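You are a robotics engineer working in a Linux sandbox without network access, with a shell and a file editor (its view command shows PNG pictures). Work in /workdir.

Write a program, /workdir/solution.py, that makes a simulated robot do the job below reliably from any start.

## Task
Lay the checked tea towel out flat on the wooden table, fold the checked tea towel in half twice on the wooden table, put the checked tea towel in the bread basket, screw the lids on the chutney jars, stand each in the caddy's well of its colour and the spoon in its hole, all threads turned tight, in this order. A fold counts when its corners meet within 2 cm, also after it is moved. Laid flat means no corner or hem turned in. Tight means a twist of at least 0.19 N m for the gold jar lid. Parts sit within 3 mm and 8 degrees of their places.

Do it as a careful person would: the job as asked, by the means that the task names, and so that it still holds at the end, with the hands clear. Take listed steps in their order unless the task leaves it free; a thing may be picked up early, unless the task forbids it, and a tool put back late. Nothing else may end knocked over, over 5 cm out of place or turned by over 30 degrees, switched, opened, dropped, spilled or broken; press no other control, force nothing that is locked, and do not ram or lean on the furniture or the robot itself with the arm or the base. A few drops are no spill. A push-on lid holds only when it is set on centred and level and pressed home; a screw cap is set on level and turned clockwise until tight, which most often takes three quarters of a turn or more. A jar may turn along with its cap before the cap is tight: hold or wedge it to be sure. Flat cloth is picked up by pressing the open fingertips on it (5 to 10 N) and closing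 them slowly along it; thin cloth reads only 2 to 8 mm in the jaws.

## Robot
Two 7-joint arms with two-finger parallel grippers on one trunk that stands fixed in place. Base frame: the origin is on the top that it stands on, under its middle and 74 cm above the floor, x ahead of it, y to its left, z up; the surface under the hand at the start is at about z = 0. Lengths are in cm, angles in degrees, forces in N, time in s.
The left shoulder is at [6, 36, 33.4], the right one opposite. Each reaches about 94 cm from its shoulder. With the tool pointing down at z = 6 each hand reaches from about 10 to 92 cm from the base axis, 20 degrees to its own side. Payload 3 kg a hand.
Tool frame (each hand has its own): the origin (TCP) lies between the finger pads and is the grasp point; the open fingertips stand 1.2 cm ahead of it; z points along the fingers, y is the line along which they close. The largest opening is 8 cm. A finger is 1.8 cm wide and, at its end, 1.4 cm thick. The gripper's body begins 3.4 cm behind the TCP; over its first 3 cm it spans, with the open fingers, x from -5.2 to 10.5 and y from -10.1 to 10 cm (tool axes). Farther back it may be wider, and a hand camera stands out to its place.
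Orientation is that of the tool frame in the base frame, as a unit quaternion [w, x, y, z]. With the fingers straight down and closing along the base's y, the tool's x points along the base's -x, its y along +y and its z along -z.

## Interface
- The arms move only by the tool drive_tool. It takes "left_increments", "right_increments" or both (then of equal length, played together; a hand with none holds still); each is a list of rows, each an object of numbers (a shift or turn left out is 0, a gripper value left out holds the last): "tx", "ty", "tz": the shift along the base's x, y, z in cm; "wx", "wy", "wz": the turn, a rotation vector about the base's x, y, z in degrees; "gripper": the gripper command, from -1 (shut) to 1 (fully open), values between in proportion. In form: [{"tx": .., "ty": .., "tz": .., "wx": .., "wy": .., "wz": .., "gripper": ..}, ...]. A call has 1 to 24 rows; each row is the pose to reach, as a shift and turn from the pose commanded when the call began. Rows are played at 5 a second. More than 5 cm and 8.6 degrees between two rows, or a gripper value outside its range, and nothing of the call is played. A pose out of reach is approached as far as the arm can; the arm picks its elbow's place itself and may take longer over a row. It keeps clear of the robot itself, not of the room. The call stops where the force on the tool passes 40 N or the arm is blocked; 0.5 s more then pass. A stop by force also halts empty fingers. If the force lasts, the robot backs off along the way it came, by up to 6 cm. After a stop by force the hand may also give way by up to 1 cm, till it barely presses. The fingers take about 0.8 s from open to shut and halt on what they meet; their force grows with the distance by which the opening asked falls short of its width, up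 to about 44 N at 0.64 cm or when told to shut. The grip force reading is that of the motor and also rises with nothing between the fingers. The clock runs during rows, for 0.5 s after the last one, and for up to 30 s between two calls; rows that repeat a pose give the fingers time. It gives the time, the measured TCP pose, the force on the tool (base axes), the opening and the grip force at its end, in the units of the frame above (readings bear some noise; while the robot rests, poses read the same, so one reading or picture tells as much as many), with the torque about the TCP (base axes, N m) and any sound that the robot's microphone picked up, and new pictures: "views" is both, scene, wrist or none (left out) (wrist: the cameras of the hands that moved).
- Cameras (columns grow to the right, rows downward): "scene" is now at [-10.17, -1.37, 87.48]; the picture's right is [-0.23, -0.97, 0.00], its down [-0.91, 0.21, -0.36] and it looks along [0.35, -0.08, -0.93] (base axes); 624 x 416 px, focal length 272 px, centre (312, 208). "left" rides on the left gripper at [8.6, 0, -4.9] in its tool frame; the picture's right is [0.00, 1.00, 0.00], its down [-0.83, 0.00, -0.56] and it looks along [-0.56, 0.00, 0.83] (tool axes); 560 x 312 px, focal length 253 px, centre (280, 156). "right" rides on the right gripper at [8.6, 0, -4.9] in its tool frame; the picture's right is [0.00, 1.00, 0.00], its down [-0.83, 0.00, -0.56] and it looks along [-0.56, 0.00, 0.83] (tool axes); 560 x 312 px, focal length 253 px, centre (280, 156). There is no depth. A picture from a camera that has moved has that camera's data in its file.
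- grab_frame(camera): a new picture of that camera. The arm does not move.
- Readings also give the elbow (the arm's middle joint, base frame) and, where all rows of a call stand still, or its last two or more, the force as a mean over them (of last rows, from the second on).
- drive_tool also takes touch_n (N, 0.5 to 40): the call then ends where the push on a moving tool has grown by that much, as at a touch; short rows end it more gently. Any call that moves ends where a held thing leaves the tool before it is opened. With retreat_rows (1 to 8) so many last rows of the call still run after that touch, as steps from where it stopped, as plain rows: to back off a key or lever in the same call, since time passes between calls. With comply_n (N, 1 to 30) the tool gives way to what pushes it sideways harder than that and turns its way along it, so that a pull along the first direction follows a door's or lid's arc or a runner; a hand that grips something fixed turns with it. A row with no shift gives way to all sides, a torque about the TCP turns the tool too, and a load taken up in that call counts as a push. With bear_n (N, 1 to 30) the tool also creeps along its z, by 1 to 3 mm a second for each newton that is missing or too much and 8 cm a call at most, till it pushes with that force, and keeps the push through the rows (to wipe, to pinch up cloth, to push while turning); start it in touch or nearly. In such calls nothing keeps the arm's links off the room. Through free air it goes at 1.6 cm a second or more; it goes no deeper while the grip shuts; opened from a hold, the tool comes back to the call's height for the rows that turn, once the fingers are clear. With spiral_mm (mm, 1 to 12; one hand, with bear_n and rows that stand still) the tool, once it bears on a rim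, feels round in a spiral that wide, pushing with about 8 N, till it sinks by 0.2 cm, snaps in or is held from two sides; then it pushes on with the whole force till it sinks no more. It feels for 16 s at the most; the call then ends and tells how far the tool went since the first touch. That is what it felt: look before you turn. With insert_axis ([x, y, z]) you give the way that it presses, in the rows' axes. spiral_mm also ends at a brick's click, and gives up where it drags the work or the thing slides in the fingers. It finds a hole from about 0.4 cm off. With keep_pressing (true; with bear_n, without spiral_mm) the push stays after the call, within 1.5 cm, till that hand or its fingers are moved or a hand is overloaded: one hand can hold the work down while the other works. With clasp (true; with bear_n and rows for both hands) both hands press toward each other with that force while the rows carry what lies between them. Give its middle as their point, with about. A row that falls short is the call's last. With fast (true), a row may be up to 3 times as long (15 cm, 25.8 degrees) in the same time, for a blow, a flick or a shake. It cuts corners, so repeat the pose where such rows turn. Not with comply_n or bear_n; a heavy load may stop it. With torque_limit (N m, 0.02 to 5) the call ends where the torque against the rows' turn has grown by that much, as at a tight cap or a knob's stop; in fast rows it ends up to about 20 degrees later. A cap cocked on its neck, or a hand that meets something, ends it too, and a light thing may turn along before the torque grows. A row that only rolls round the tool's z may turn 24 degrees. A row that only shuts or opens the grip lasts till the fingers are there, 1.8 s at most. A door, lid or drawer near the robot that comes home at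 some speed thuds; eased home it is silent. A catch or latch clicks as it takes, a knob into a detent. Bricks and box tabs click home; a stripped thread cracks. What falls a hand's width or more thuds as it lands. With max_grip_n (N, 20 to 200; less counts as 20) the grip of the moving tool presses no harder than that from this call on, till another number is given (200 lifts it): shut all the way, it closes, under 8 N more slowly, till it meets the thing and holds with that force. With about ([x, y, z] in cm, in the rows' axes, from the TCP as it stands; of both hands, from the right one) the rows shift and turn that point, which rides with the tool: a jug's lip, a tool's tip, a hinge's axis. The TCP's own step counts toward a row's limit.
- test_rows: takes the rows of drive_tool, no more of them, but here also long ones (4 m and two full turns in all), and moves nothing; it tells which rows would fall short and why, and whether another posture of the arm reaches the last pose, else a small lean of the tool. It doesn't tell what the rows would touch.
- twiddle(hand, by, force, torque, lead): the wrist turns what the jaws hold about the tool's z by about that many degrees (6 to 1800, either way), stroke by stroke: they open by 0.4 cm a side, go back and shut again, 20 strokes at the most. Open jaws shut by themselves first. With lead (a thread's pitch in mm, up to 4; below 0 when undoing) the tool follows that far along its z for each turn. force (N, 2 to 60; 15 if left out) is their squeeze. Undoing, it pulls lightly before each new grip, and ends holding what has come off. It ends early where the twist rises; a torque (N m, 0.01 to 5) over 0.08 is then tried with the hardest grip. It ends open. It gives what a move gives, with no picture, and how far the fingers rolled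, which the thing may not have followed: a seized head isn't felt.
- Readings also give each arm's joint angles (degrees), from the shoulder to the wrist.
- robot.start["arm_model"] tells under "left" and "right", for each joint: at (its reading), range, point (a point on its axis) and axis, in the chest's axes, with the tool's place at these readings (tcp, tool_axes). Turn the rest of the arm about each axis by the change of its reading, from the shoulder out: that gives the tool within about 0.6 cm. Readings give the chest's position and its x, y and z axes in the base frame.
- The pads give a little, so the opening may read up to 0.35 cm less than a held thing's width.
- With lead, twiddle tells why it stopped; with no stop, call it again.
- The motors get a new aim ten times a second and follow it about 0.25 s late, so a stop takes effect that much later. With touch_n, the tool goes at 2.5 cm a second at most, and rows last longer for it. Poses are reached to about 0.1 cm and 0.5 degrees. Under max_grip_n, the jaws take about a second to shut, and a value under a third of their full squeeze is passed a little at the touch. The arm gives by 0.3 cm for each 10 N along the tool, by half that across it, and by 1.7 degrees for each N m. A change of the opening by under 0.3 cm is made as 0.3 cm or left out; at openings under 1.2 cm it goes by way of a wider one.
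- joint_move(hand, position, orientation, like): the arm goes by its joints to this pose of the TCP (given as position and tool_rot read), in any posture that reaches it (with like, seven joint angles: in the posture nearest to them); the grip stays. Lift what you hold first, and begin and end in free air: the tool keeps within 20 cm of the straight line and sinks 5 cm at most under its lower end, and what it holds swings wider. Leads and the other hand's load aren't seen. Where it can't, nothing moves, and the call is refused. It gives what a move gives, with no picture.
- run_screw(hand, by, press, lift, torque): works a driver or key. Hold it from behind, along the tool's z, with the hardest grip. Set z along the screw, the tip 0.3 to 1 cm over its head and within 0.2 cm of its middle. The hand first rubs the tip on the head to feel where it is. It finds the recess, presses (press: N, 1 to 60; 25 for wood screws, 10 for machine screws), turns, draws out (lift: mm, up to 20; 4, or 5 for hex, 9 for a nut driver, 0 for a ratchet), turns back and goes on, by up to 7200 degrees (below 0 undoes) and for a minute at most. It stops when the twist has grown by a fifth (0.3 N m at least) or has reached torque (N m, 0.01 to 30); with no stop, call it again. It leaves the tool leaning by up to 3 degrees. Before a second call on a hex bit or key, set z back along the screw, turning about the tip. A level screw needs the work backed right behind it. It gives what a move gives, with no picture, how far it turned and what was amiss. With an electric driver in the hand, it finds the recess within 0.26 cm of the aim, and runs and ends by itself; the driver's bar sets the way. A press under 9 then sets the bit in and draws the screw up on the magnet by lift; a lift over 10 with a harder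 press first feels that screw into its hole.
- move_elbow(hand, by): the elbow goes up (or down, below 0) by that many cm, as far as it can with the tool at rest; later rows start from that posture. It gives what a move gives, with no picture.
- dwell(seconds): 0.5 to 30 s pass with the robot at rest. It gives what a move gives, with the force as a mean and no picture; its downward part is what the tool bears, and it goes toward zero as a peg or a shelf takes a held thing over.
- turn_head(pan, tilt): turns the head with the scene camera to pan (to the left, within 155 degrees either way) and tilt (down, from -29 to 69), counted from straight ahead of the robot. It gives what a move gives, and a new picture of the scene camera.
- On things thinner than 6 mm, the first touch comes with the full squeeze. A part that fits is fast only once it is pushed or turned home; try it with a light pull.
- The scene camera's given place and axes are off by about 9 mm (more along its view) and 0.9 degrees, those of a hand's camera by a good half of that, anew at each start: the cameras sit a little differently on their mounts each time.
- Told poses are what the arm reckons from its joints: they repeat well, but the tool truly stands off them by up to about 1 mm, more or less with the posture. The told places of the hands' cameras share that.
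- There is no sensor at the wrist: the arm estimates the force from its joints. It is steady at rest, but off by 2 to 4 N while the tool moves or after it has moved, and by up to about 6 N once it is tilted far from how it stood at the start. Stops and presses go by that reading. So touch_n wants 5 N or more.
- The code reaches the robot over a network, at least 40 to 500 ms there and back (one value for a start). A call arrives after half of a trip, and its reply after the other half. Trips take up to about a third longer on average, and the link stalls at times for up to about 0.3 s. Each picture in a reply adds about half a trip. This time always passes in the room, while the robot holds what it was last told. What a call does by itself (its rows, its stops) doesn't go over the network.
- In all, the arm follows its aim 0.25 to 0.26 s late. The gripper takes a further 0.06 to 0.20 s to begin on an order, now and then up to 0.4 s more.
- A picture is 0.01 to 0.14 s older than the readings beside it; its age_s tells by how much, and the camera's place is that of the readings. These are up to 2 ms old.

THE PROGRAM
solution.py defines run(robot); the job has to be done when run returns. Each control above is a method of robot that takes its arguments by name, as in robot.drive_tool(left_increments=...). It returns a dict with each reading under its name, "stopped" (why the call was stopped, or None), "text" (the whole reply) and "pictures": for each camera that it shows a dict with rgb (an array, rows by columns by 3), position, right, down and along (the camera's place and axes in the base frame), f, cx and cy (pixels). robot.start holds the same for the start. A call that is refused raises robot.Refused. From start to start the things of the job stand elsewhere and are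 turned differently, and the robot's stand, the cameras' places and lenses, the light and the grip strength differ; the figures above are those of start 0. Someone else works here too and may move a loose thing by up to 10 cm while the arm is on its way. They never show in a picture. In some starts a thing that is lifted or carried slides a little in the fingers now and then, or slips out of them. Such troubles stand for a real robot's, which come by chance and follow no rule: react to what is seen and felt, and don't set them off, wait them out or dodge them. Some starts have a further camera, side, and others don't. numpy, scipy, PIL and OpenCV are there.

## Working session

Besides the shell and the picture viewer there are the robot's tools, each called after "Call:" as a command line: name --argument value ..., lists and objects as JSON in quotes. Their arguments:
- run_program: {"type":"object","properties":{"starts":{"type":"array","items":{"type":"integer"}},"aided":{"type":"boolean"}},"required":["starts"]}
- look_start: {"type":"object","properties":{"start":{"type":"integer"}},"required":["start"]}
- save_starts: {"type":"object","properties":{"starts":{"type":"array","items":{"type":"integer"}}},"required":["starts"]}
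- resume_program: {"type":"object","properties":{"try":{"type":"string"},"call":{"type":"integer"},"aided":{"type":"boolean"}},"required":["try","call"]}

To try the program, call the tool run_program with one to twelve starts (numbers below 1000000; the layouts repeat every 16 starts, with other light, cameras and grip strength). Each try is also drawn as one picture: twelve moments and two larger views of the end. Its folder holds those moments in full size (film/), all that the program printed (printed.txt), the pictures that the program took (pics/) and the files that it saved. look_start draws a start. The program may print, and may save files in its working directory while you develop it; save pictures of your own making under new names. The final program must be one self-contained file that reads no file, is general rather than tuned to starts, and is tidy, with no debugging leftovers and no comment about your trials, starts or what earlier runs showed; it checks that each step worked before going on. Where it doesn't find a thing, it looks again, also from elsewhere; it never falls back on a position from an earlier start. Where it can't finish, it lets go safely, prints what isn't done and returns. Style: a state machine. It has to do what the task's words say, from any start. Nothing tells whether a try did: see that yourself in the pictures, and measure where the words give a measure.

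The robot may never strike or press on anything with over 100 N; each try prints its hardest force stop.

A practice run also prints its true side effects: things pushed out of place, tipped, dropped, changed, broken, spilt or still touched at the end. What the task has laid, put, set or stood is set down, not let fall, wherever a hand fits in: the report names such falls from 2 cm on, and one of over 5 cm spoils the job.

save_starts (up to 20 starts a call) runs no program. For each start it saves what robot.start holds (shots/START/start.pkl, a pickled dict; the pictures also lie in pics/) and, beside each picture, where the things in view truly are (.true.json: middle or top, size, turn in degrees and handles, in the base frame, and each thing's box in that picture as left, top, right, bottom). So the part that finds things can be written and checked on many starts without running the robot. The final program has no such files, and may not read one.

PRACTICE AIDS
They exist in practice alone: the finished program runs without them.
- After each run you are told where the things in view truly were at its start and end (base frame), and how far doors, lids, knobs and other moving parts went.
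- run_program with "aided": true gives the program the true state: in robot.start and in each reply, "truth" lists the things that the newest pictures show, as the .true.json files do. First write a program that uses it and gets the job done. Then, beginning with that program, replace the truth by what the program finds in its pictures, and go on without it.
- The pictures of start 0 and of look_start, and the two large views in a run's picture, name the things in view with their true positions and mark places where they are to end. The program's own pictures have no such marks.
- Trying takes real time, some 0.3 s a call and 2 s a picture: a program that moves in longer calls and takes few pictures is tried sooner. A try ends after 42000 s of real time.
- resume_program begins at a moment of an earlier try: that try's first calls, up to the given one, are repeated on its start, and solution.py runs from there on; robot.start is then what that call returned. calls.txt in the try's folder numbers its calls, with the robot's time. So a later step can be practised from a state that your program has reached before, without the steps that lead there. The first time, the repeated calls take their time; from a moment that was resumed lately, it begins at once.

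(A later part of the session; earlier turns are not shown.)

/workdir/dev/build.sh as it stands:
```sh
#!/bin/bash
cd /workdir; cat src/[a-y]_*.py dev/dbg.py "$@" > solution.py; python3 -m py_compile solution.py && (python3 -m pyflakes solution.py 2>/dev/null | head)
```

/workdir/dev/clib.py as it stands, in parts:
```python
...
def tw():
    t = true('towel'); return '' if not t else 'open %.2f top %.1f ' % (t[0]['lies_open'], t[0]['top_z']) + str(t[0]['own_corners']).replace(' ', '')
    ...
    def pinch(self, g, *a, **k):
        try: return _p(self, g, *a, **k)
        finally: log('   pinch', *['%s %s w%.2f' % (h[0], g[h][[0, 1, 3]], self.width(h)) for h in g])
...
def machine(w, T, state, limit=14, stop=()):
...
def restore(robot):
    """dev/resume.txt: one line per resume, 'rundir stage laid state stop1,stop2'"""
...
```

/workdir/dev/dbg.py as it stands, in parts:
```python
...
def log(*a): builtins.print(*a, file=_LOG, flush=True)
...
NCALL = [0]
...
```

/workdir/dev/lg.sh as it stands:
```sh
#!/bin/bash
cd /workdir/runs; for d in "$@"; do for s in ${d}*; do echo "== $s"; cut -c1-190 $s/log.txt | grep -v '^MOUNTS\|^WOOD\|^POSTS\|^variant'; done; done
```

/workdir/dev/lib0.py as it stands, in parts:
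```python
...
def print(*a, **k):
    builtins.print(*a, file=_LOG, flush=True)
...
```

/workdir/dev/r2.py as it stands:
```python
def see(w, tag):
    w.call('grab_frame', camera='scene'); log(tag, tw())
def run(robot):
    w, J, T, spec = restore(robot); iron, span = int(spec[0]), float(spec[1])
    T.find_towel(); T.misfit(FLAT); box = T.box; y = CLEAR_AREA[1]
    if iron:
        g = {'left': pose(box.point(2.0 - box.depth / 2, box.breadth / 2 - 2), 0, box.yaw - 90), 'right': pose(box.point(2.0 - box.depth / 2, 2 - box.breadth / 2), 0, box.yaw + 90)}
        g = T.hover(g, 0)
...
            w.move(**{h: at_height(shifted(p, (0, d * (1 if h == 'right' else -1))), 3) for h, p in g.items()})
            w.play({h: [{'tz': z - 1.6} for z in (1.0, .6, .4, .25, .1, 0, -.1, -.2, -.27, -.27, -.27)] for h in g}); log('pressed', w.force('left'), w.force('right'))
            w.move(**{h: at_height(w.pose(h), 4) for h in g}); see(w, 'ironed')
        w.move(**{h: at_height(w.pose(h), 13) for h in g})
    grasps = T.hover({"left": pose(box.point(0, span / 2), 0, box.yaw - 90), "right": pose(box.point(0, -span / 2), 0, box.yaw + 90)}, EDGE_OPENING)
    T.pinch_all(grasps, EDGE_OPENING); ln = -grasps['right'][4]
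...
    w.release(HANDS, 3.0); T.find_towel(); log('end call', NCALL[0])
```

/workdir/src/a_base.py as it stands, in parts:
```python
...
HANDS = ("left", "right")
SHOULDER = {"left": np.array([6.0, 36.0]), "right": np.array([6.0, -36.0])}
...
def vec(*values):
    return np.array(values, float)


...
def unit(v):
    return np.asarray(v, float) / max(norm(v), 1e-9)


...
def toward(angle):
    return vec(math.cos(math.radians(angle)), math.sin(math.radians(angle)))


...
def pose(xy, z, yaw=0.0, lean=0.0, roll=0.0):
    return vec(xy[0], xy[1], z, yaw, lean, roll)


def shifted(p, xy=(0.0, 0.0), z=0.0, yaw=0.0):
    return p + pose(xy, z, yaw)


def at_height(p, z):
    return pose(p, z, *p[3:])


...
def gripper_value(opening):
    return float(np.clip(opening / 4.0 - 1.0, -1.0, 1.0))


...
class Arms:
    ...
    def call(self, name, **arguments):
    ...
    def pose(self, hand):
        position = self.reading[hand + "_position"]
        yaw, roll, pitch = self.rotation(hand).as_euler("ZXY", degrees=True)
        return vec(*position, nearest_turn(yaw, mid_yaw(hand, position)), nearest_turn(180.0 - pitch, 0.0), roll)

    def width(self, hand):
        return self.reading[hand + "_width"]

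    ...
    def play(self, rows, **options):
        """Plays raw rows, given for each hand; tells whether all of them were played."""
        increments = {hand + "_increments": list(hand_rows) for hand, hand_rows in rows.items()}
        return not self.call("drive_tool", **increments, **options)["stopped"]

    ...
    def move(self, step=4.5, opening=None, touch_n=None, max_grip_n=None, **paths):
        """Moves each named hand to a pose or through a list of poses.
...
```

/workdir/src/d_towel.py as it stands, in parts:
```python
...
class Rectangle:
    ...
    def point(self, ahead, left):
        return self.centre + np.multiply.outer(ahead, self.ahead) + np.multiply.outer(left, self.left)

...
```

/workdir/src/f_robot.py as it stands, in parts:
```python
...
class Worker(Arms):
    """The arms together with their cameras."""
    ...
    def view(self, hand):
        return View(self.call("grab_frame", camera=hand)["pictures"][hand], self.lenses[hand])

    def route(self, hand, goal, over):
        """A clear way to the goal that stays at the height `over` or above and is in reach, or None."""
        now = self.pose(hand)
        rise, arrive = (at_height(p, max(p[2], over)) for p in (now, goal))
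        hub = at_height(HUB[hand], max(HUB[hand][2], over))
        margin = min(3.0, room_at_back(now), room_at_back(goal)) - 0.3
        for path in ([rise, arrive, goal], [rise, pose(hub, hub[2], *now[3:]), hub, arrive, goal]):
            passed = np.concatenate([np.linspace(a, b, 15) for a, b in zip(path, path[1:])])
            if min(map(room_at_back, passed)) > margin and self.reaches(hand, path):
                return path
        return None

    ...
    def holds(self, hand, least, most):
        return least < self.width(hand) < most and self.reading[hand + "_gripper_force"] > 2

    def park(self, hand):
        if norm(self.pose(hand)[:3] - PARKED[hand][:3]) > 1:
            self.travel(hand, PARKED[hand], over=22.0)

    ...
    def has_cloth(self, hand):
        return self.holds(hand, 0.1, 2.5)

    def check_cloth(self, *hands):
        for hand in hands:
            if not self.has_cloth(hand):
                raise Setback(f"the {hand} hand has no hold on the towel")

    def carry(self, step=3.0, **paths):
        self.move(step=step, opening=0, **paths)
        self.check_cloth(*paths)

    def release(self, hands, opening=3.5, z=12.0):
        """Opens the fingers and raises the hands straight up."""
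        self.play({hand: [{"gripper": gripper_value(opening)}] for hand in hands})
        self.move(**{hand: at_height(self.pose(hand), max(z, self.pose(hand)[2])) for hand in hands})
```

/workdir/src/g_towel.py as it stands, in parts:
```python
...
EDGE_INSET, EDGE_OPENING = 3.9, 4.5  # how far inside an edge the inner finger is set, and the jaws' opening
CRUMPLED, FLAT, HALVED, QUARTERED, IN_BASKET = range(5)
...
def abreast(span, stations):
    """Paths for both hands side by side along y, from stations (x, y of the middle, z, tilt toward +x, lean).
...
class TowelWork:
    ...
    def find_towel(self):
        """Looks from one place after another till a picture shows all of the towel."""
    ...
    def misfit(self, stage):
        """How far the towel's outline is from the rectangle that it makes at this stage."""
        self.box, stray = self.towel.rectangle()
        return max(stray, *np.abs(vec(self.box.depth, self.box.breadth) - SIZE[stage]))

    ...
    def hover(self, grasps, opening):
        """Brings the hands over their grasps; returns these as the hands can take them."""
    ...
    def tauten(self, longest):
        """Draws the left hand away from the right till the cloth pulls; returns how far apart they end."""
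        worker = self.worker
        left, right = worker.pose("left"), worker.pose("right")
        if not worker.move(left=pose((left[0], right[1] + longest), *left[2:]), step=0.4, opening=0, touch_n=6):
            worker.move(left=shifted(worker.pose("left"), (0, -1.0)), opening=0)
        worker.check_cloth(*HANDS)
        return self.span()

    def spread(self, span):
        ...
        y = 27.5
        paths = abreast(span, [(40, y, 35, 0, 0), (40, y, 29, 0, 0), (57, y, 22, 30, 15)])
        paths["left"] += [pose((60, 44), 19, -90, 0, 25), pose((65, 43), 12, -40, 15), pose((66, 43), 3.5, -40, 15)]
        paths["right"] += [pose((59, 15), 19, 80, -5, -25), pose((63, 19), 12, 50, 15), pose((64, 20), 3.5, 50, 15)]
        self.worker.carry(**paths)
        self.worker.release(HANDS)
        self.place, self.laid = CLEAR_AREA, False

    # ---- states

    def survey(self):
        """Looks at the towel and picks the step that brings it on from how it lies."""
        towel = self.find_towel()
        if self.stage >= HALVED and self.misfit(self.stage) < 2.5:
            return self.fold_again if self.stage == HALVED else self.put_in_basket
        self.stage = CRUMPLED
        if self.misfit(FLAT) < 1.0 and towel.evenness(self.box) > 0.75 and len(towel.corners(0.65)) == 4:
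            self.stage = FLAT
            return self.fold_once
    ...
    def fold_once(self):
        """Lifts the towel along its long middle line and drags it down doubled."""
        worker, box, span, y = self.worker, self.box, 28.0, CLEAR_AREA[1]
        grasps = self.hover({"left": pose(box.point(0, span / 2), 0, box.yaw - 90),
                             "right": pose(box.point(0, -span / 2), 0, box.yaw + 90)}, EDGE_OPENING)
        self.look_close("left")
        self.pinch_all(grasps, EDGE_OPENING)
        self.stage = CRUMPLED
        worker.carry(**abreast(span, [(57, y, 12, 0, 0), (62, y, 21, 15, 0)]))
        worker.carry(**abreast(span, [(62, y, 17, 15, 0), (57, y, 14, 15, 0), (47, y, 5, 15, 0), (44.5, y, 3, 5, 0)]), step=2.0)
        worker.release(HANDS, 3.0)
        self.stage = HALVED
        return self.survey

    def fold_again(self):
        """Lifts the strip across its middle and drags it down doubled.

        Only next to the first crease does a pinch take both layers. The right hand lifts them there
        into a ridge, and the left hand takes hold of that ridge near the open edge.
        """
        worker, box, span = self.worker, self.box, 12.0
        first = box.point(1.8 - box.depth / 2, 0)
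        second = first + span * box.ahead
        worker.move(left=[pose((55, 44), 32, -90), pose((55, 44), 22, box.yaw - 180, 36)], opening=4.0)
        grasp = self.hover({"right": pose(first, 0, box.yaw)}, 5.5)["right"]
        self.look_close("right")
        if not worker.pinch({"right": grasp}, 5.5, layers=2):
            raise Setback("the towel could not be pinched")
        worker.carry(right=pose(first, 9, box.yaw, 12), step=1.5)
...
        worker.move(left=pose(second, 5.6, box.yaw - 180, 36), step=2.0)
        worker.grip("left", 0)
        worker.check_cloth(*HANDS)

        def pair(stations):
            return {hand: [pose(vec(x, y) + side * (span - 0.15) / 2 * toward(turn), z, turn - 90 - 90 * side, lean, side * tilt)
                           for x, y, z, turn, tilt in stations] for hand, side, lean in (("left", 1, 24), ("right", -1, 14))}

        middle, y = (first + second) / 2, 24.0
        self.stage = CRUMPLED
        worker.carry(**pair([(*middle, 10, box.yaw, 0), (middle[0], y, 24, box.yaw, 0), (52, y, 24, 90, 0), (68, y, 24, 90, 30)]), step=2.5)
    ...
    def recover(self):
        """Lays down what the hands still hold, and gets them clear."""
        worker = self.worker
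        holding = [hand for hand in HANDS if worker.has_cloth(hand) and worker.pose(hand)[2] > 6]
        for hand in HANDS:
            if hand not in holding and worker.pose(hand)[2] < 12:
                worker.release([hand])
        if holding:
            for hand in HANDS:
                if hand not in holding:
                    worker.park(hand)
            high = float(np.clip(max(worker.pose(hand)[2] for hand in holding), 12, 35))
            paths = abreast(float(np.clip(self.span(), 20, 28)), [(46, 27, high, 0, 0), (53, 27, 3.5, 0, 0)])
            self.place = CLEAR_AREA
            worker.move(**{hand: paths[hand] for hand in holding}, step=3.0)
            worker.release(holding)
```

```bash
cd /workdir; python3 - <<'E'
s=open('dev/r2.py').read()
a=s.index("    w.carry(**abreast(span, [(57")
s=s[:a]+'''    w.carry(**abreast(span, [(57, y, 12, 0, ln), (62, y, 20, 20, ln), (71, y, 19, 45, ln)])); see(w, 'hang')
    w.carry(**abreast(span, [(71, y, 16, 45, ln), (66, y, 13, 35, ln)]), step=2.0); see(w, 'touch')
    w.carry(**abreast(span, [(58, y, 6, 20, ln)]), step=2.0); see(w, 'low')
    w.carry(**abreast(span, [(48, y, 4, 15, 0), (44.5, y, 3, 5, 0)]), step=2.0)
    w.release(HANDS, 3.0); T.find_towel(); log('end call', NCALL[0])
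'''
s=s.replace("for d in (0, 2.5):","for d in (0,):")
open('dev/r2.py','w').write(s)
E
cat > dev/resume.txt <<'E'
057_start4 0 1 139 0 28
057_start4 0 1 139 1 28
E
echo 0 > dev/variant.txt; dev/build.sh dev/clib.py dev/r2.py
```

```text
(no output)
```

Call:
resume_program --try "057_start4" --call 139 --aided true

```text
start 4: the program ran to its end; ended at 319 s after 26 calls; force stops 0; side effects: none; picture: runs/062_start4/film.png
truly, at the start (base frame, cm): checked tea towel middle [22.6, -24.2, 1.8], its own corners [[19.6, -16.6, 0.1], [14.1, -22.2, 2.0], [29.0, -35.4, 0.3], [36.9, -20.6, 0.1]], 31% lying open; wooden table top [36.9, -26.2, 0.0], turned -90.0 degrees; bread basket top [20.5, -56.4, 0.5], turned -84.0 degrees; wooden caddy middle [23.6, 2.9, 1.2], turned -89.0 degrees; cilantro chutney jar middle [30.8, 17.1, 3.0], turned -97.0 degrees; tomato chutney jar middle [23.0, 18.1, 3.0], turned -97.0 degrees; chutney spoon middle [18.8, 15.4, 6.3], turned -97.0 degrees; gold jar lid middle [15.3, 19.1, 1.1], turned -97.0 degrees; gold jar lid middle [7.6, 20.1, 1.1], turned -97.0 degrees; leaflet middle [64.7, -18.5, 13.3], turned -90.0 degrees; bread basket middle [20.5, -56.4, 2.0], turned -84.0 degrees
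truly, at the end (base frame, cm): checked tea towel middle [51.1, 29.3, 0.3], its own corners [[57.7, 9.7, 0.2], [58.1, 9.4, 0.4], [58.4, 49.0, 0.2], [58.2, 49.2, 0.1]], 49% lying open; wooden table top [36.9, -26.2, 0.0], turned -90.0 degrees; wooden caddy middle [23.6, 2.9, 1.2], turned -89.0 degrees; cilantro chutney jar middle [30.8, 17.1, 3.0], turned -97.0 degrees; tomato chutney jar middle [23.0, 18.1, 3.0], turned -97.0 degrees; chutney spoon middle [18.8, 15.4, 6.3], turned -97.0 degrees; gold jar lid middle [15.3, 19.1, 1.1], turned -97.0 degrees; gold jar lid middle [7.6, 20.1, 1.1], turned -97.0 degrees; bread basket middle [20.5, -56.4, 2.0], turned -84.0 degrees
```

```bash
cd /workdir; dev/lg.sh 062
```

```text
== 062_start4
['057_start4', '0', '1', '139', '0', '28']
   look l True [59.03 28.2 ] 31.9x39.3 y-0.4 s0.51 e0.91 (74.7,47.8|0.89) (43.5,48.2|0.88) (74.3,8.3|0.87) (43.2,8.4|0.84) 
         open 1.00 top 1.0 [[43.6,9.0,0.1],[74.6,8.4,0.1],[74.4,48.0,0.1],[43.6,47.8,0.1]]
   pinch l [ 59.13  42.2  -90.41] w0.20 r [58.93 14.2  89.59] w0.20
hang open 0.13 top 19.3 [[71.8,10.0,4.0],[72.7,9.7,4.8],[72.5,48.8,4.8],[72.7,49.0,4.2]]
touch open 0.25 top 13.3 [[69.9,10.4,0.1],[70.2,10.1,0.1],[71.7,48.8,0.3],[71.7,49.2,0.1]]
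low open 0.44 top 6.5 [[70.0,9.7,0.1],[70.6,9.5,0.3],[70.8,48.9,0.2],[70.6,49.1,0.1]]
   look l True [50.69 29.4 ] 16.0x39.6 y-0.1 s1.10 e0.81 (57.9,9.2|0.90) (42.6,49.2|0.89) (58.6,49.2|0.86) 
         open 0.49 top 2.9 [[57.7,9.7,0.2],[58.1,9.4,0.4],[58.4,49.0,0.2],[58.2,49.2,0.1]]
end call 165
```

```bash
cd /workdir
python3 - <<'E'
s=open('src/g_towel.py').read()
a=s.index("        worker.carry(**abreast(span, [(57, y, 12, 0, 0)")
b=s.index("        self.stage = HALVED")
s=s[:a]+'''        worker.carry(**abreast(span, [(57, y, 12, 0, 0), (62, y, 20, 20, 0), (71, y, 19, 45, 0)]))
        worker.carry(**abreast(span, [(71, y, 16, 45, 0), (66, y, 13, 35, 0), (58, y, 6, 20, 0), (48, y, 4, 15, 0),
                                      (45, y, 2.8, 0, 0)]), step=2.0)
        self.let_crease_down(HANDS)
'''+s[b:]
s=s.replace('''    # ---- states

    def survey''','''    def let_crease_down(self, hands):
        """Opens the jaws, and lays the ridge that stood in them down toward the robot with the far finger."""
        self.worker.play({hand: [{"gripper": gripper_value(3.0)}] for hand in hands})
        self.worker.play({hand: [{"tx": x, "tz": z} for x, z in ((-1.2, 0), (-2.4, -0.3), (-3.6, -0.7), (-4.2, -0.7))]
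                          for hand in hands})
        self.worker.release(hands, 3.0)

    # ---- states

    def survey''')
s=s.replace('''        worker.move(left=pose(second, 5.6, box.yaw - 180, 36), step=2.0)
        worker.grip("left", 0)
''','''        for z in (4.8, 3.6):
            worker.move(left=pose(second, z, box.yaw - 180, 36), step=2.0, opening=4.0)
            worker.grip("left", 0)
            if worker.has_cloth("left"):
                break
            worker.grip("left", 4.0)
''')
s=s.replace('''        for hand in HANDS:
            if hand not in holding and worker.pose(hand)[2] < 12:
                worker.release([hand])
        if holding:
            for hand in HANDS:
                if hand not in holding:
                    worker.park(hand)
''','''        for hand in HANDS:
            if hand not in holding:
                worker.release([hand])
                worker.park(hand)
        if holding:
''')
open('src/g_towel.py','w').write(s)
s=open('src/f_robot.py').read()
s=s.replace('''        for path in ([rise, arrive, goal], [rise, pose(hub, hub[2], *now[3:]), hub, arrive, goal]):
''','''        aside = shifted(now, 16 * unit(SHOULDER[hand] + (25, 0) - now[:2]), 4)
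        for path in ([rise, arrive, goal], [rise, pose(hub, hub[2], *now[3:]), hub, arrive, goal],
                     [shifted(now, z=4), aside, at_height(aside, max(aside[2], over)), arrive, goal]):
''')
open('src/f_robot.py','w').write(s)
E
cat >> dev/clib.py <<'E'
def see(w, tag):
    w.call('grab_frame', camera='scene'); log('  ', tag, tw())
def watch(w):
    _c, _g = Worker.carry, Worker.grip
    def carry(self, *a, **k):
        _c(self, *a, **k); see(self, 'carried')
    def grip(self, h, o, **k):
        if o == 0: self.view(h)
        _g(self, h, o, **k); log('   grip', h, o, self.width(h))
    Worker.carry, Worker.grip = carry, grip
E
cat > dev/r1.py <<'E'
def run(robot):
    w, J, T, spec = restore(robot); watch(w)
    machine(w, T, getattr(T, spec[0]), int(spec[1]), spec[2].split(',') if len(spec) > 2 else ())
E
cat > dev/resume.txt <<'E'
057_start4 0 1 139 survey 5
E
echo 0 > dev/variant.txt; dev/build.sh dev/clib.py dev/r1.py
```

```text
(no output)
```

Call:
resume_program --try "057_start4" --call 139 --aided true

```text
start 4: the program ran to its end; ended at 390 s after 53 calls; force stops 0; side effects: none; picture: runs/063_start4/film.png
truly, at the start (base frame, cm): checked tea towel middle [22.6, -24.2, 1.8], its own corners [[19.6, -16.6, 0.1], [14.1, -22.2, 2.0], [29.0, -35.4, 0.3], [36.9, -20.6, 0.1]], 31% lying open; wooden table top [36.9, -26.2, 0.0], turned -90.0 degrees; bread basket top [20.5, -56.4, 0.5], turned -84.0 degrees; wooden caddy middle [23.6, 2.9, 1.2], turned -89.0 degrees; cilantro chutney jar middle [30.8, 17.1, 3.0], turned -97.0 degrees; tomato chutney jar middle [23.0, 18.1, 3.0], turned -97.0 degrees; chutney spoon middle [18.8, 15.4, 6.3], turned -97.0 degrees; gold jar lid middle [15.3, 19.1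, 1.1], turned -97.0 degrees; gold jar lid middle [7.6, 20.1, 1.1], turned -97.0 degrees; leaflet middle [64.7, -18.5, 13.3], turned -90.0 degrees; bread basket middle [20.5, -56.4, 2.0], turned -84.0 degrees
truly, at the end (base frame, cm): checked tea towel middle [52.4, 25.0, 0.5], its own corners [[61.0, 33.7, 0.6], [60.7, 33.9, 0.8], [59.2, 32.9, 0.1], [60.8, 33.8, 0.1]], 26% lying open; wooden table top [36.9, -26.2, 0.0], turned -90.0 degrees; wooden caddy middle [23.6, 2.9, 1.2], turned -89.0 degrees; cilantro chutney jar middle [30.1, 17.1, 3.0], turned -97.0 degrees; tomato chutney jar middle [23.0, 18.1, 3.0], turned -97.0 degrees; chutney spoon middle [18.8, 15.4, 6.3], turned -97.0 degrees; gold jar lid middle [15.3, 19.1, 1.1], turned -97.0 degrees; gold jar lid middle [7.6, 20.1, 1.1], turned -97.0 degrees; bread basket middle [20.5, -56.4, 2.0], turned -84.0 degrees
```

```bash
cd /workdir; dev/lg.sh 063; ls runs/063_start4/pics/*png; python3 dev/v6.py 4 063_start4
```

```text
== 063_start4
['057_start4', '0', '1', '139', 'survey', '5']
survey 265.3 call 139
   look l True [59.03 28.2 ] 31.9x39.3 y-0.4 s0.51 e0.91 (74.7,47.7|0.88) (43.5,48.2|0.88) (74.3,8.3|0.87) (43.3,8.4|0.84) 
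         open 1.00 top 1.0 [[43.6,9.0,0.1],[74.6,8.4,0.1],[74.4,48.0,0.1],[43.6,47.8,0.1]]
fold_once 269.3 call 142
   pinch l [ 59.13  42.2  -90.42] w0.20 r [58.93 14.2  89.58] w0.20
   carried open 0.15 top 19.3 [[70.9,11.3,3.7],[73.4,10.0,4.9],[72.8,49.0,4.9],[73.0,49.2,4.2]]
   carried open 0.47 top 3.4 [[58.6,9.8,0.2],[58.8,9.5,0.4],[58.6,49.0,0.3],[58.7,49.2,0.1]]
survey 319.1 call 160
   look l True [51.12 29.33] 16.0x39.8 y0.1 s0.94 e0.85 (42.9,49.0|0.88) (58.9,49.3|0.88) (58.6,9.2|0.87) 
         open 0.50 top 2.3 [[58.6,9.8,0.1],[58.8,9.4,0.4],[58.6,49.0,0.3],[58.7,49.2,0.1]]
fold_again 328.9 call 165
   pinch r [44.93 29.32  0.13] w0.36
   carried open 0.36 top 9.9 [[56.7,14.5,0.1],[56.7,14.2,0.3],[56.7,44.5,0.3],[56.9,44.7,0.1]]
   grip left 0 0.5
   carried open 0.08 top 25.8 [[72.0,32.7,7.3],[72.9,33.0,8.5],[70.3,32.5,7.1],[69.9,33.5,7.0]]
   carried open 0.22 top 6.0 [[60.9,33.7,0.6],[60.6,33.9,0.8],[59.1,33.0,0.1],[60.7,33.8,0.1]]
survey 379.1 call 187
   look l True [52.4 24.5] 20.3x15.9 y9.3 s0.79 e0.79 (41.2,31.1|0.89) (60.8,34.0|0.88) (43.9,15.0|0.84) (64.0,18.7|0.61) 
         open 0.26 top 2.9 [[61.0,33.7,0.6],[60.7,33.9,0.8],[59.2,32.9,0.1],[60.8,33.8,0.1]]
end 389.5 call 192 389
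runs/063_start4/pics/174_left.png
runs/063_start4/pics/181_left.png
runs/063_start4/pics/188_scene.png
runs/063_start4/pics/190_scene.png
runs/063_start4/pics/199_left.png
runs/063_start4/pics/205_right.png
runs/063_start4/pics/212_scene.png
runs/063_start4/pics/215_left.png
runs/063_start4/pics/219_scene.png
runs/063_start4/pics/221_scene.png
runs/063_start4/pics/228_left.png
```

```bash
cd /workdir; python3 - <<'E'
import cv2,numpy as np
P='runs/063_start4/pics/'
m=cv2.imread('/tmp/m.png')[:,:812]
a=[cv2.imread(P+n+'.png') for n in ('215_left','205_right')]
s=[cv2.resize(cv2.imread(P+n+'_scene.png')[0:200,60:340],None,fx=2,fy=2) for n in ('219','221')]
M=np.zeros((306+312+400,1120,3),np.uint8); M[:m.shape[0],:812]=m; M[306:618]=np.hstack(a); M[618:]=np.hstack(s); cv2.imwrite('/tmp/m.png',M)
E
```

```text
(no output)
```

View /tmp/m.png

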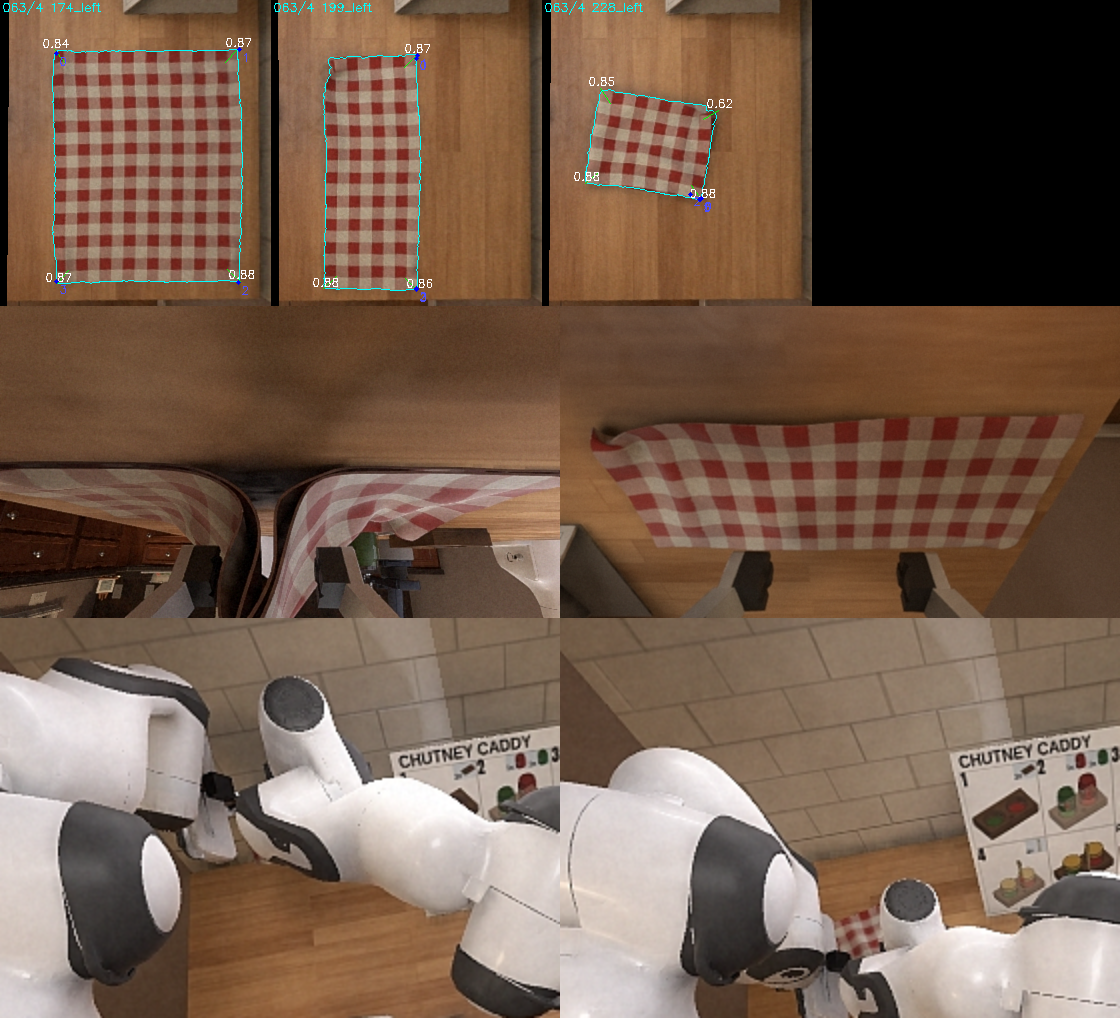

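```bash
cd /workdir
python3 - <<'E'
s=open('src/g_towel.py').read()
s=s.replace('''        self.worker.play({hand: [{"tx": x, "tz": z} for x, z in ((-1.2, 0), (-2.4, -0.3), (-3.6, -0.7), (-4.2, -0.7))]
                          for hand in hands})
''','''        wipe = [{"tx": x, "tz": z, "wy": 8} for x, z in ((-0.6, 0), (-2.0, -0.2), (-3.4, -0.5), (-4.0, -0.5))]
        self.worker.play(dict.fromkeys(hands, wipe))
''')
a=s.index("        for z in (4.8, 3.6):"); b=s.index("        worker.check_cloth(*HANDS)\n\n        def pair")
s=s[:a]+'''        for z in (7.5, 5.8, 4.2):
            worker.move(left=pose(second, z, box.yaw - 180, 36), step=2.0, opening=5.5)
            worker.grip("left", 0)
            if worker.holds("left", 0.33, 2.5):
                break
            worker.grip("left", 5.5)
'''+s[b:]
s=s.replace("box.yaw - 180, 36)], opening=4.0)","box.yaw - 180, 36)], opening=5.5)")
open('src/g_towel.py','w').write(s)
E
python3 - <<'E'
import numpy as np
from scipy.spatial.transform import Rotation as R
print(R.from_rotvec([0,8,0],degrees=True).apply([-10.2,0,3.4]))
E
cat > dev/r3.py <<'E'
def grab(T):
    worker, box, span = T.worker, T.box, 12.0
    first = box.point(1.8 - box.depth / 2, 0); second = first + span * box.ahead
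    worker.move(left=[pose((55, 44), 32, -90), pose((55, 44), 22, box.yaw - 180, 36)], opening=5.5)
    grasp = T.hover({"right": pose(first, 0, box.yaw)}, 5.5)["right"]
    worker.pinch({"right": grasp}, 5.5, layers=2)
    worker.carry(right=pose(first, 9, box.yaw, 12), step=1.5)
    worker.move(left=pose(second + 0.5 * box.ahead, 14, box.yaw - 180, 36))
    for z in (7.5, 5.8, 4.2):
        worker.move(left=pose(second, z, box.yaw - 180, 36), step=2.0, opening=5.5)
        worker.grip("left", 0)
        if worker.holds("left", 0.33, 2.5): break
        worker.grip("left", 5.5)
    return first, second
def pair(stations, span=12):
    return {hand: [pose(vec(x, y) + side * (span - 0.15) / 2 * toward(turn), z, turn - 90 - 90 * side, lean, side * tilt)
                   for x, y, z, turn, tilt in stations] for hand, side, lean in (("left", 1, 24), ("right", -1, 14))}
def over_edge(w, x, lean):
    P = lambda y, z, t: pose((x, y), z, 0, lean, t)
    w.carry(left=[P(42, 25, 0), P(53, 24, 25)]); w.view('left')
    w.carry(left=[P(53, 13, 30), P(47, 11, 35)], step=2.0); w.view('left')
    w.carry(left=[P(38, 6.5, 30), P(30, 4.5, 20), P(23, 3.8, 15)], step=2.0)
    w.release(['left'], 3.0)
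def run(robot):
    w, J, T, spec = restore(robot); watch(w); v = int(spec[0])
    T.find_towel(); T.misfit(HALVED); box = T.box
    first, second = grab(T); middle, y = (first + second) / 2, 24.0
    if v == 0:
        w.carry(**pair([(*middle, 10, box.yaw, 0), (middle[0], y, 24, box.yaw, 0), (52, y, 24, 90, 0), (71, y, 24, 90, 40)]), step=2.5); w.view('left')
        w.carry(**pair([(71, y, 20.5, 90, 40), (63, y, 17, 90, 30)]), step=2.0); w.view('left')
        w.carry(**pair([(55, y, 7, 90, 15), (52, y, 4.5, 90, 15), (49, y, 3.8, 90, 15)]), step=2.0); w.view('left')
        w.release(HANDS, 3.5); T.find_towel(); T.misfit(QUARTERED); box = T.box; log('call', NCALL[0])
        g = T.hover({'left': pose(box.point(EDGE_INSET - 2.5 - box.depth / 2, 0), 0, box.yaw - 90)}, 5.0)
        w.pinch(g, 5.0, layers=4, sweep=box.ahead); p = w.pose('left')
        w.carry(left=[at_height(p, 5), shifted(at_height(p, 15), 5 * box.ahead), shifted(at_height(p, 25), 8 * box.ahead)], step=2.5)
        over_edge(w, 55, 0)
    else:
        w.carry(**pair([(*middle, 10, box.yaw, 0), (middle[0], y, 25, box.yaw, 0)]), step=2.5)
        w.grip('right', 4.0); p = w.pose('right'); w.move(right=[shifted(p, (-3, 0), 4), shifted(p, (-8, -14), 6)]); w.park('right'); w.view('left')
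        w.carry(left=pose((52, 30), 25, -90, 24))
        over_edge(w, 51, 24)
    T.find_towel(); log('end call', NCALL[0])
E
cat > dev/resume.txt <<'E'
063_start4 2 1 165 0
063_start4 2 1 165 1
E
echo 0 > dev/variant.txt; dev/build.sh dev/clib.py dev/r3.py; sed -n '163,167p' runs/063_start4/calls.txt
```

```text
[-9.62754576  0.          4.78647706]
163 324.8 s test_rows
164 328.9 s drive_tool
165 329.3 s grab_frame
166 335.2 s drive_tool
167 337.3 s drive_tool
```

Call:
resume_program --try "063_start4" --call 165 --aided true

```text
start 4: the program ran to its end; ended at 438 s after 55 calls; force stops 0; side effects: none; picture: runs/064_start4/film.png
truly, at the start (base frame, cm): checked tea towel middle [22.6, -24.2, 1.8], its own corners [[19.6, -16.6, 0.1], [14.1, -22.2, 2.0], [29.0, -35.4, 0.3], [36.9, -20.6, 0.1]], 31% lying open; wooden table top [36.9, -26.2, 0.0], turned -90.0 degrees; bread basket top [20.5, -56.4, 0.5], turned -84.0 degrees; wooden caddy middle [23.6, 2.9, 1.2], turned -89.0 degrees; cilantro chutney jar middle [30.8, 17.1, 3.0], turned -97.0 degrees; tomato chutney jar middle [23.0, 18.1, 3.0], turned -97.0 degrees; chutney spoon middle [18.8, 15.4, 6.3], turned -97.0 degrees; gold jar lid middle [15.3, 19.1, 1.1], turned -97.0 degrees; gold jar lid middle [7.6, 20.1, 1.1], turned -97.0 degrees; leaflet middle [64.7, -18.5, 13.3], turned -90.0 degrees; bread basket middle [20.5, -56.4, 2.0], turned -84.0 degrees
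truly, at the end (base frame, cm): checked tea towel middle [55.0, 31.6, 0.6], its own corners [[48.3, 41.3, 0.6], [46.9, 40.4, 0.4], [50.7, 41.0, 0.1], [50.8, 41.4, 0.3]], 26% lying open; wooden table top [36.9, -26.2, 0.0], turned -90.0 degrees; wooden caddy middle [23.6, 2.9, 1.2], turned -89.0 degrees; cilantro chutney jar middle [30.1, 17.1, 3.0], turned -97.0 degrees; tomato chutney jar middle [23.0, 18.1, 3.0], turned -97.0 degrees; chutney spoon middle [18.8, 15.4, 6.3], turned -97.0 degrees; gold jar lid middle [15.3, 19.1, 1.1], turned -97.0 degrees; gold jar lid middle [7.6, 20.1, 1.1], turned -97.0 degrees; bread basket middle [20.5, -56.4, 2.0], turned -84.0 degrees
```

Call:
resume_program --try "063_start4" --call 165 --aided true

```text
start 4: the program crashed; ended at 380 s after 25 calls; force stops 0; side effects: naan towel is still touched; picture: runs/065_start4/film.png
truly, at the start (base frame, cm): checked tea towel middle [22.6, -24.2, 1.8], its own corners [[19.6, -16.6, 0.1], [14.1, -22.2, 2.0], [29.0, -35.4, 0.3], [36.9, -20.6, 0.1]], 31% lying open; wooden table top [36.9, -26.2, 0.0], turned -90.0 degrees; bread basket top [20.5, -56.4, 0.5], turned -84.0 degrees; wooden caddy middle [23.6, 2.9, 1.2], turned -89.0 degrees; cilantro chutney jar middle [30.8, 17.1, 3.0], turned -97.0 degrees; tomato chutney jar middle [23.0, 18.1, 3.0], turned -97.0 degrees; chutney spoon middle [18.8, 15.4, 6.3], turned -97.0 degrees; gold jar lid middle [15.3, 19.1, 1.1], turned -97.0 degrees; gold jar lid middle [7.6, 20.1, 1.1], turned -97.0 degrees; leaflet middle [64.7, -18.5, 13.3], turned -90.0 degrees; bread basket middle [20.5, -56.4, 2.0], turned -84.0 degrees
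truly, at the end (base frame, cm): checked tea towel middle [53.6, 24.7, 14.2], its own corners [[59.4, 24.6, 5.5], [59.0, 23.8, 6.0], [59.9, 27.7, 6.3], [58.6, 26.6, 5.4]], 7% lying open; wooden caddy middle [23.6, 2.9, 1.2], turned -89.0 degrees; cilantro chutney jar middle [30.1, 17.1, 3.0], turned -97.0 degrees; tomato chutney jar middle [23.0, 18.1, 3.0], turned -97.0 degrees; chutney spoon middle [18.8, 15.4, 6.3], turned -97.0 degrees; gold jar lid middle [15.3, 19.1, 1.1], turned -97.0 degrees; gold jar lid middle [7.6, 20.1, 1.1], turned -97.0 degrees; narrow dish middle [19.2, 18.6, 1.3], turned -97.0 degrees
Traceback (most recent call last):
  File "solution.py", line 1655, in run
    w.grip('right', 4.0); p = w.pose('right'); w.move(right=[shifted(p, (-3, 0), 4), shifted(p, (-8, -14), 6)]); w.park('right'); w.view('left')
                                               ~~~~~~^^^^^^^^^^^^^^^^^^^^^^^^^^^^^^^^^^^^^^^^^^^^^^^^^^^^^^^^^^
  File "solution.py", line 171, in move
    raise OutOfReach(f"the {hand} hand fell short of {np.round(poses[-1], 1).tolist()}")
<run_path>.OutOfReach: the right hand fell short of [37.0, 9.9, 31.0, -0.3, 13.7, 0.2]
```

```bash
cd /workdir; dev/lg.sh 064 065; ls runs/06[45]_start4/pics/*left.png | tr '\n' ' '
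```

```text
== 064_start4
['063_start4', '2', '1', '165', '0']
   look l True [51.13 29.32] 16.0x39.7 y0.1 s0.94 e0.84 (42.9,49.0|0.88) (58.5,9.1|0.88) (58.9,49.3|0.87) 
         open 0.50 top 2.3 [[58.6,9.8,0.1],[58.8,9.4,0.4],[58.6,49.0,0.3],[58.7,49.2,0.1]]
   pinch r [44.93 29.31  0.12] w0.36
   carried open 0.37 top 9.8 [[56.8,14.4,0.1],[56.8,14.0,0.4],[56.7,44.6,0.3],[56.9,44.8,0.1]]
   grip left 0 0.39
   carried open 0.08 top 24.6 [[73.0,29.6,4.2],[73.2,31.7,5.3],[70.3,30.9,4.5],[70.3,30.5,4.0]]
   carried open 0.11 top 17.6 [[71.0,30.0,0.2],[70.3,31.8,0.1],[68.8,30.9,0.2],[70.6,30.4,0.1]]
   carried open 0.24 top 4.5 [[67.8,30.0,0.5],[67.3,31.3,0.7],[65.9,31.2,0.2],[67.6,30.6,0.1]]
   look l True [57.21 23.67] 20.3x16.3 y-3.3 s0.39 e0.90 (47.4,32.4|0.89) (46.8,16.0|0.88) (67.7,31.1|0.82) (67.1,15.0|0.77) 
         open 0.26 top 2.8 [[67.9,30.0,0.5],[67.3,31.3,0.7],[65.9,31.2,0.2],[67.6,30.6,0.1]]
call 199
   pinch l [ 48.48  24.17 -93.26] w0.53
   carried open 0.05 top 25.1 [[59.0,29.9,4.7],[59.4,30.9,5.4],[57.0,30.9,5.3],[57.2,30.6,4.6]]
   carried open 0.09 top 24.1 [[49.7,55.5,3.7],[48.8,54.9,4.4],[50.5,53.0,3.6],[50.3,53.9,3.1]]
   carried open 0.12 top 11.0 [[48.3,54.6,-7.7],[47.0,54.6,-6.7],[49.5,50.8,-7.7],[48.5,51.9,-8.1]]
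   carried open 0.25 top 3.8 [[48.3,41.3,0.6],[46.9,40.4,0.4],[50.7,40.9,0.1],[50.8,41.4,0.3]]
   look l True [55.04 31.2 ] 16.1x20.5 y-1.2 s0.79 e0.88 (63.0,20.8|0.89) (46.8,21.5|0.84) (63.2,41.2|0.78) (46.7,41.1|0.64) 
         open 0.26 top 2.1 [[48.3,41.3,0.6],[46.9,40.4,0.4],[50.7,41.0,0.1],[50.8,41.4,0.3]]
end call 220
== 065_start4
['063_start4', '2', '1', '165', '1']
   look l True [51.11 29.32] 16.0x39.7 y0.1 s0.95 e0.84 (42.9,49.0|0.89) (58.6,9.2|0.89) (58.9,49.2|0.87) 
         open 0.50 top 2.3 [[58.6,9.8,0.1],[58.8,9.4,0.4],[58.6,49.0,0.3],[58.7,49.2,0.1]]
   pinch r [44.92 29.31  0.14] w0.63
   carried open 0.39 top 9.4 [[56.3,13.3,0.1],[56.2,13.0,0.4],[56.5,45.4,0.3],[56.7,45.6,0.1]]
   grip left 0 0.18
   grip left 5.5 5.54
   grip left 0 0.43
   carried open 0.07 top 25.6 [[57.6,24.0,5.3],[58.5,23.5,5.8],[58.3,26.3,5.8],[58.1,26.2,5.2]]
   grip right 4.0 4.03
runs/064_start4/pics/201_left.png runs/064_start4/pics/204_left.png runs/064_start4/pics/219_left.png runs/064_start4/pics/224_left.png runs/064_start4/pics/227_left.png runs/064_start4/pics/230_left.png runs/064_start4/pics/237_left.png runs/064_start4/pics/249_left.png runs/064_start4/pics/252_left.png runs/064_start4/pics/259_left.png runs/065_start4/pics/202_left.png runs/065_start4/pics/205_left.png runs/065_start4/pics/219_left.png runs/065_start4/pics/223_left.png 
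```

```bash
cd /workdir && ls && wc -l src/*.py
```

```text
__pycache__
dev
pics
runs
shots
solution.py
src
start0
summ.py
  191 src/a_base.py
   97 src/b_view.py
  202 src/c_parts.py
  152 src/d_towel.py
  131 src/f_robot.py
  361 src/g_towel.py
  396 src/h_jars.py
 1530 total
```

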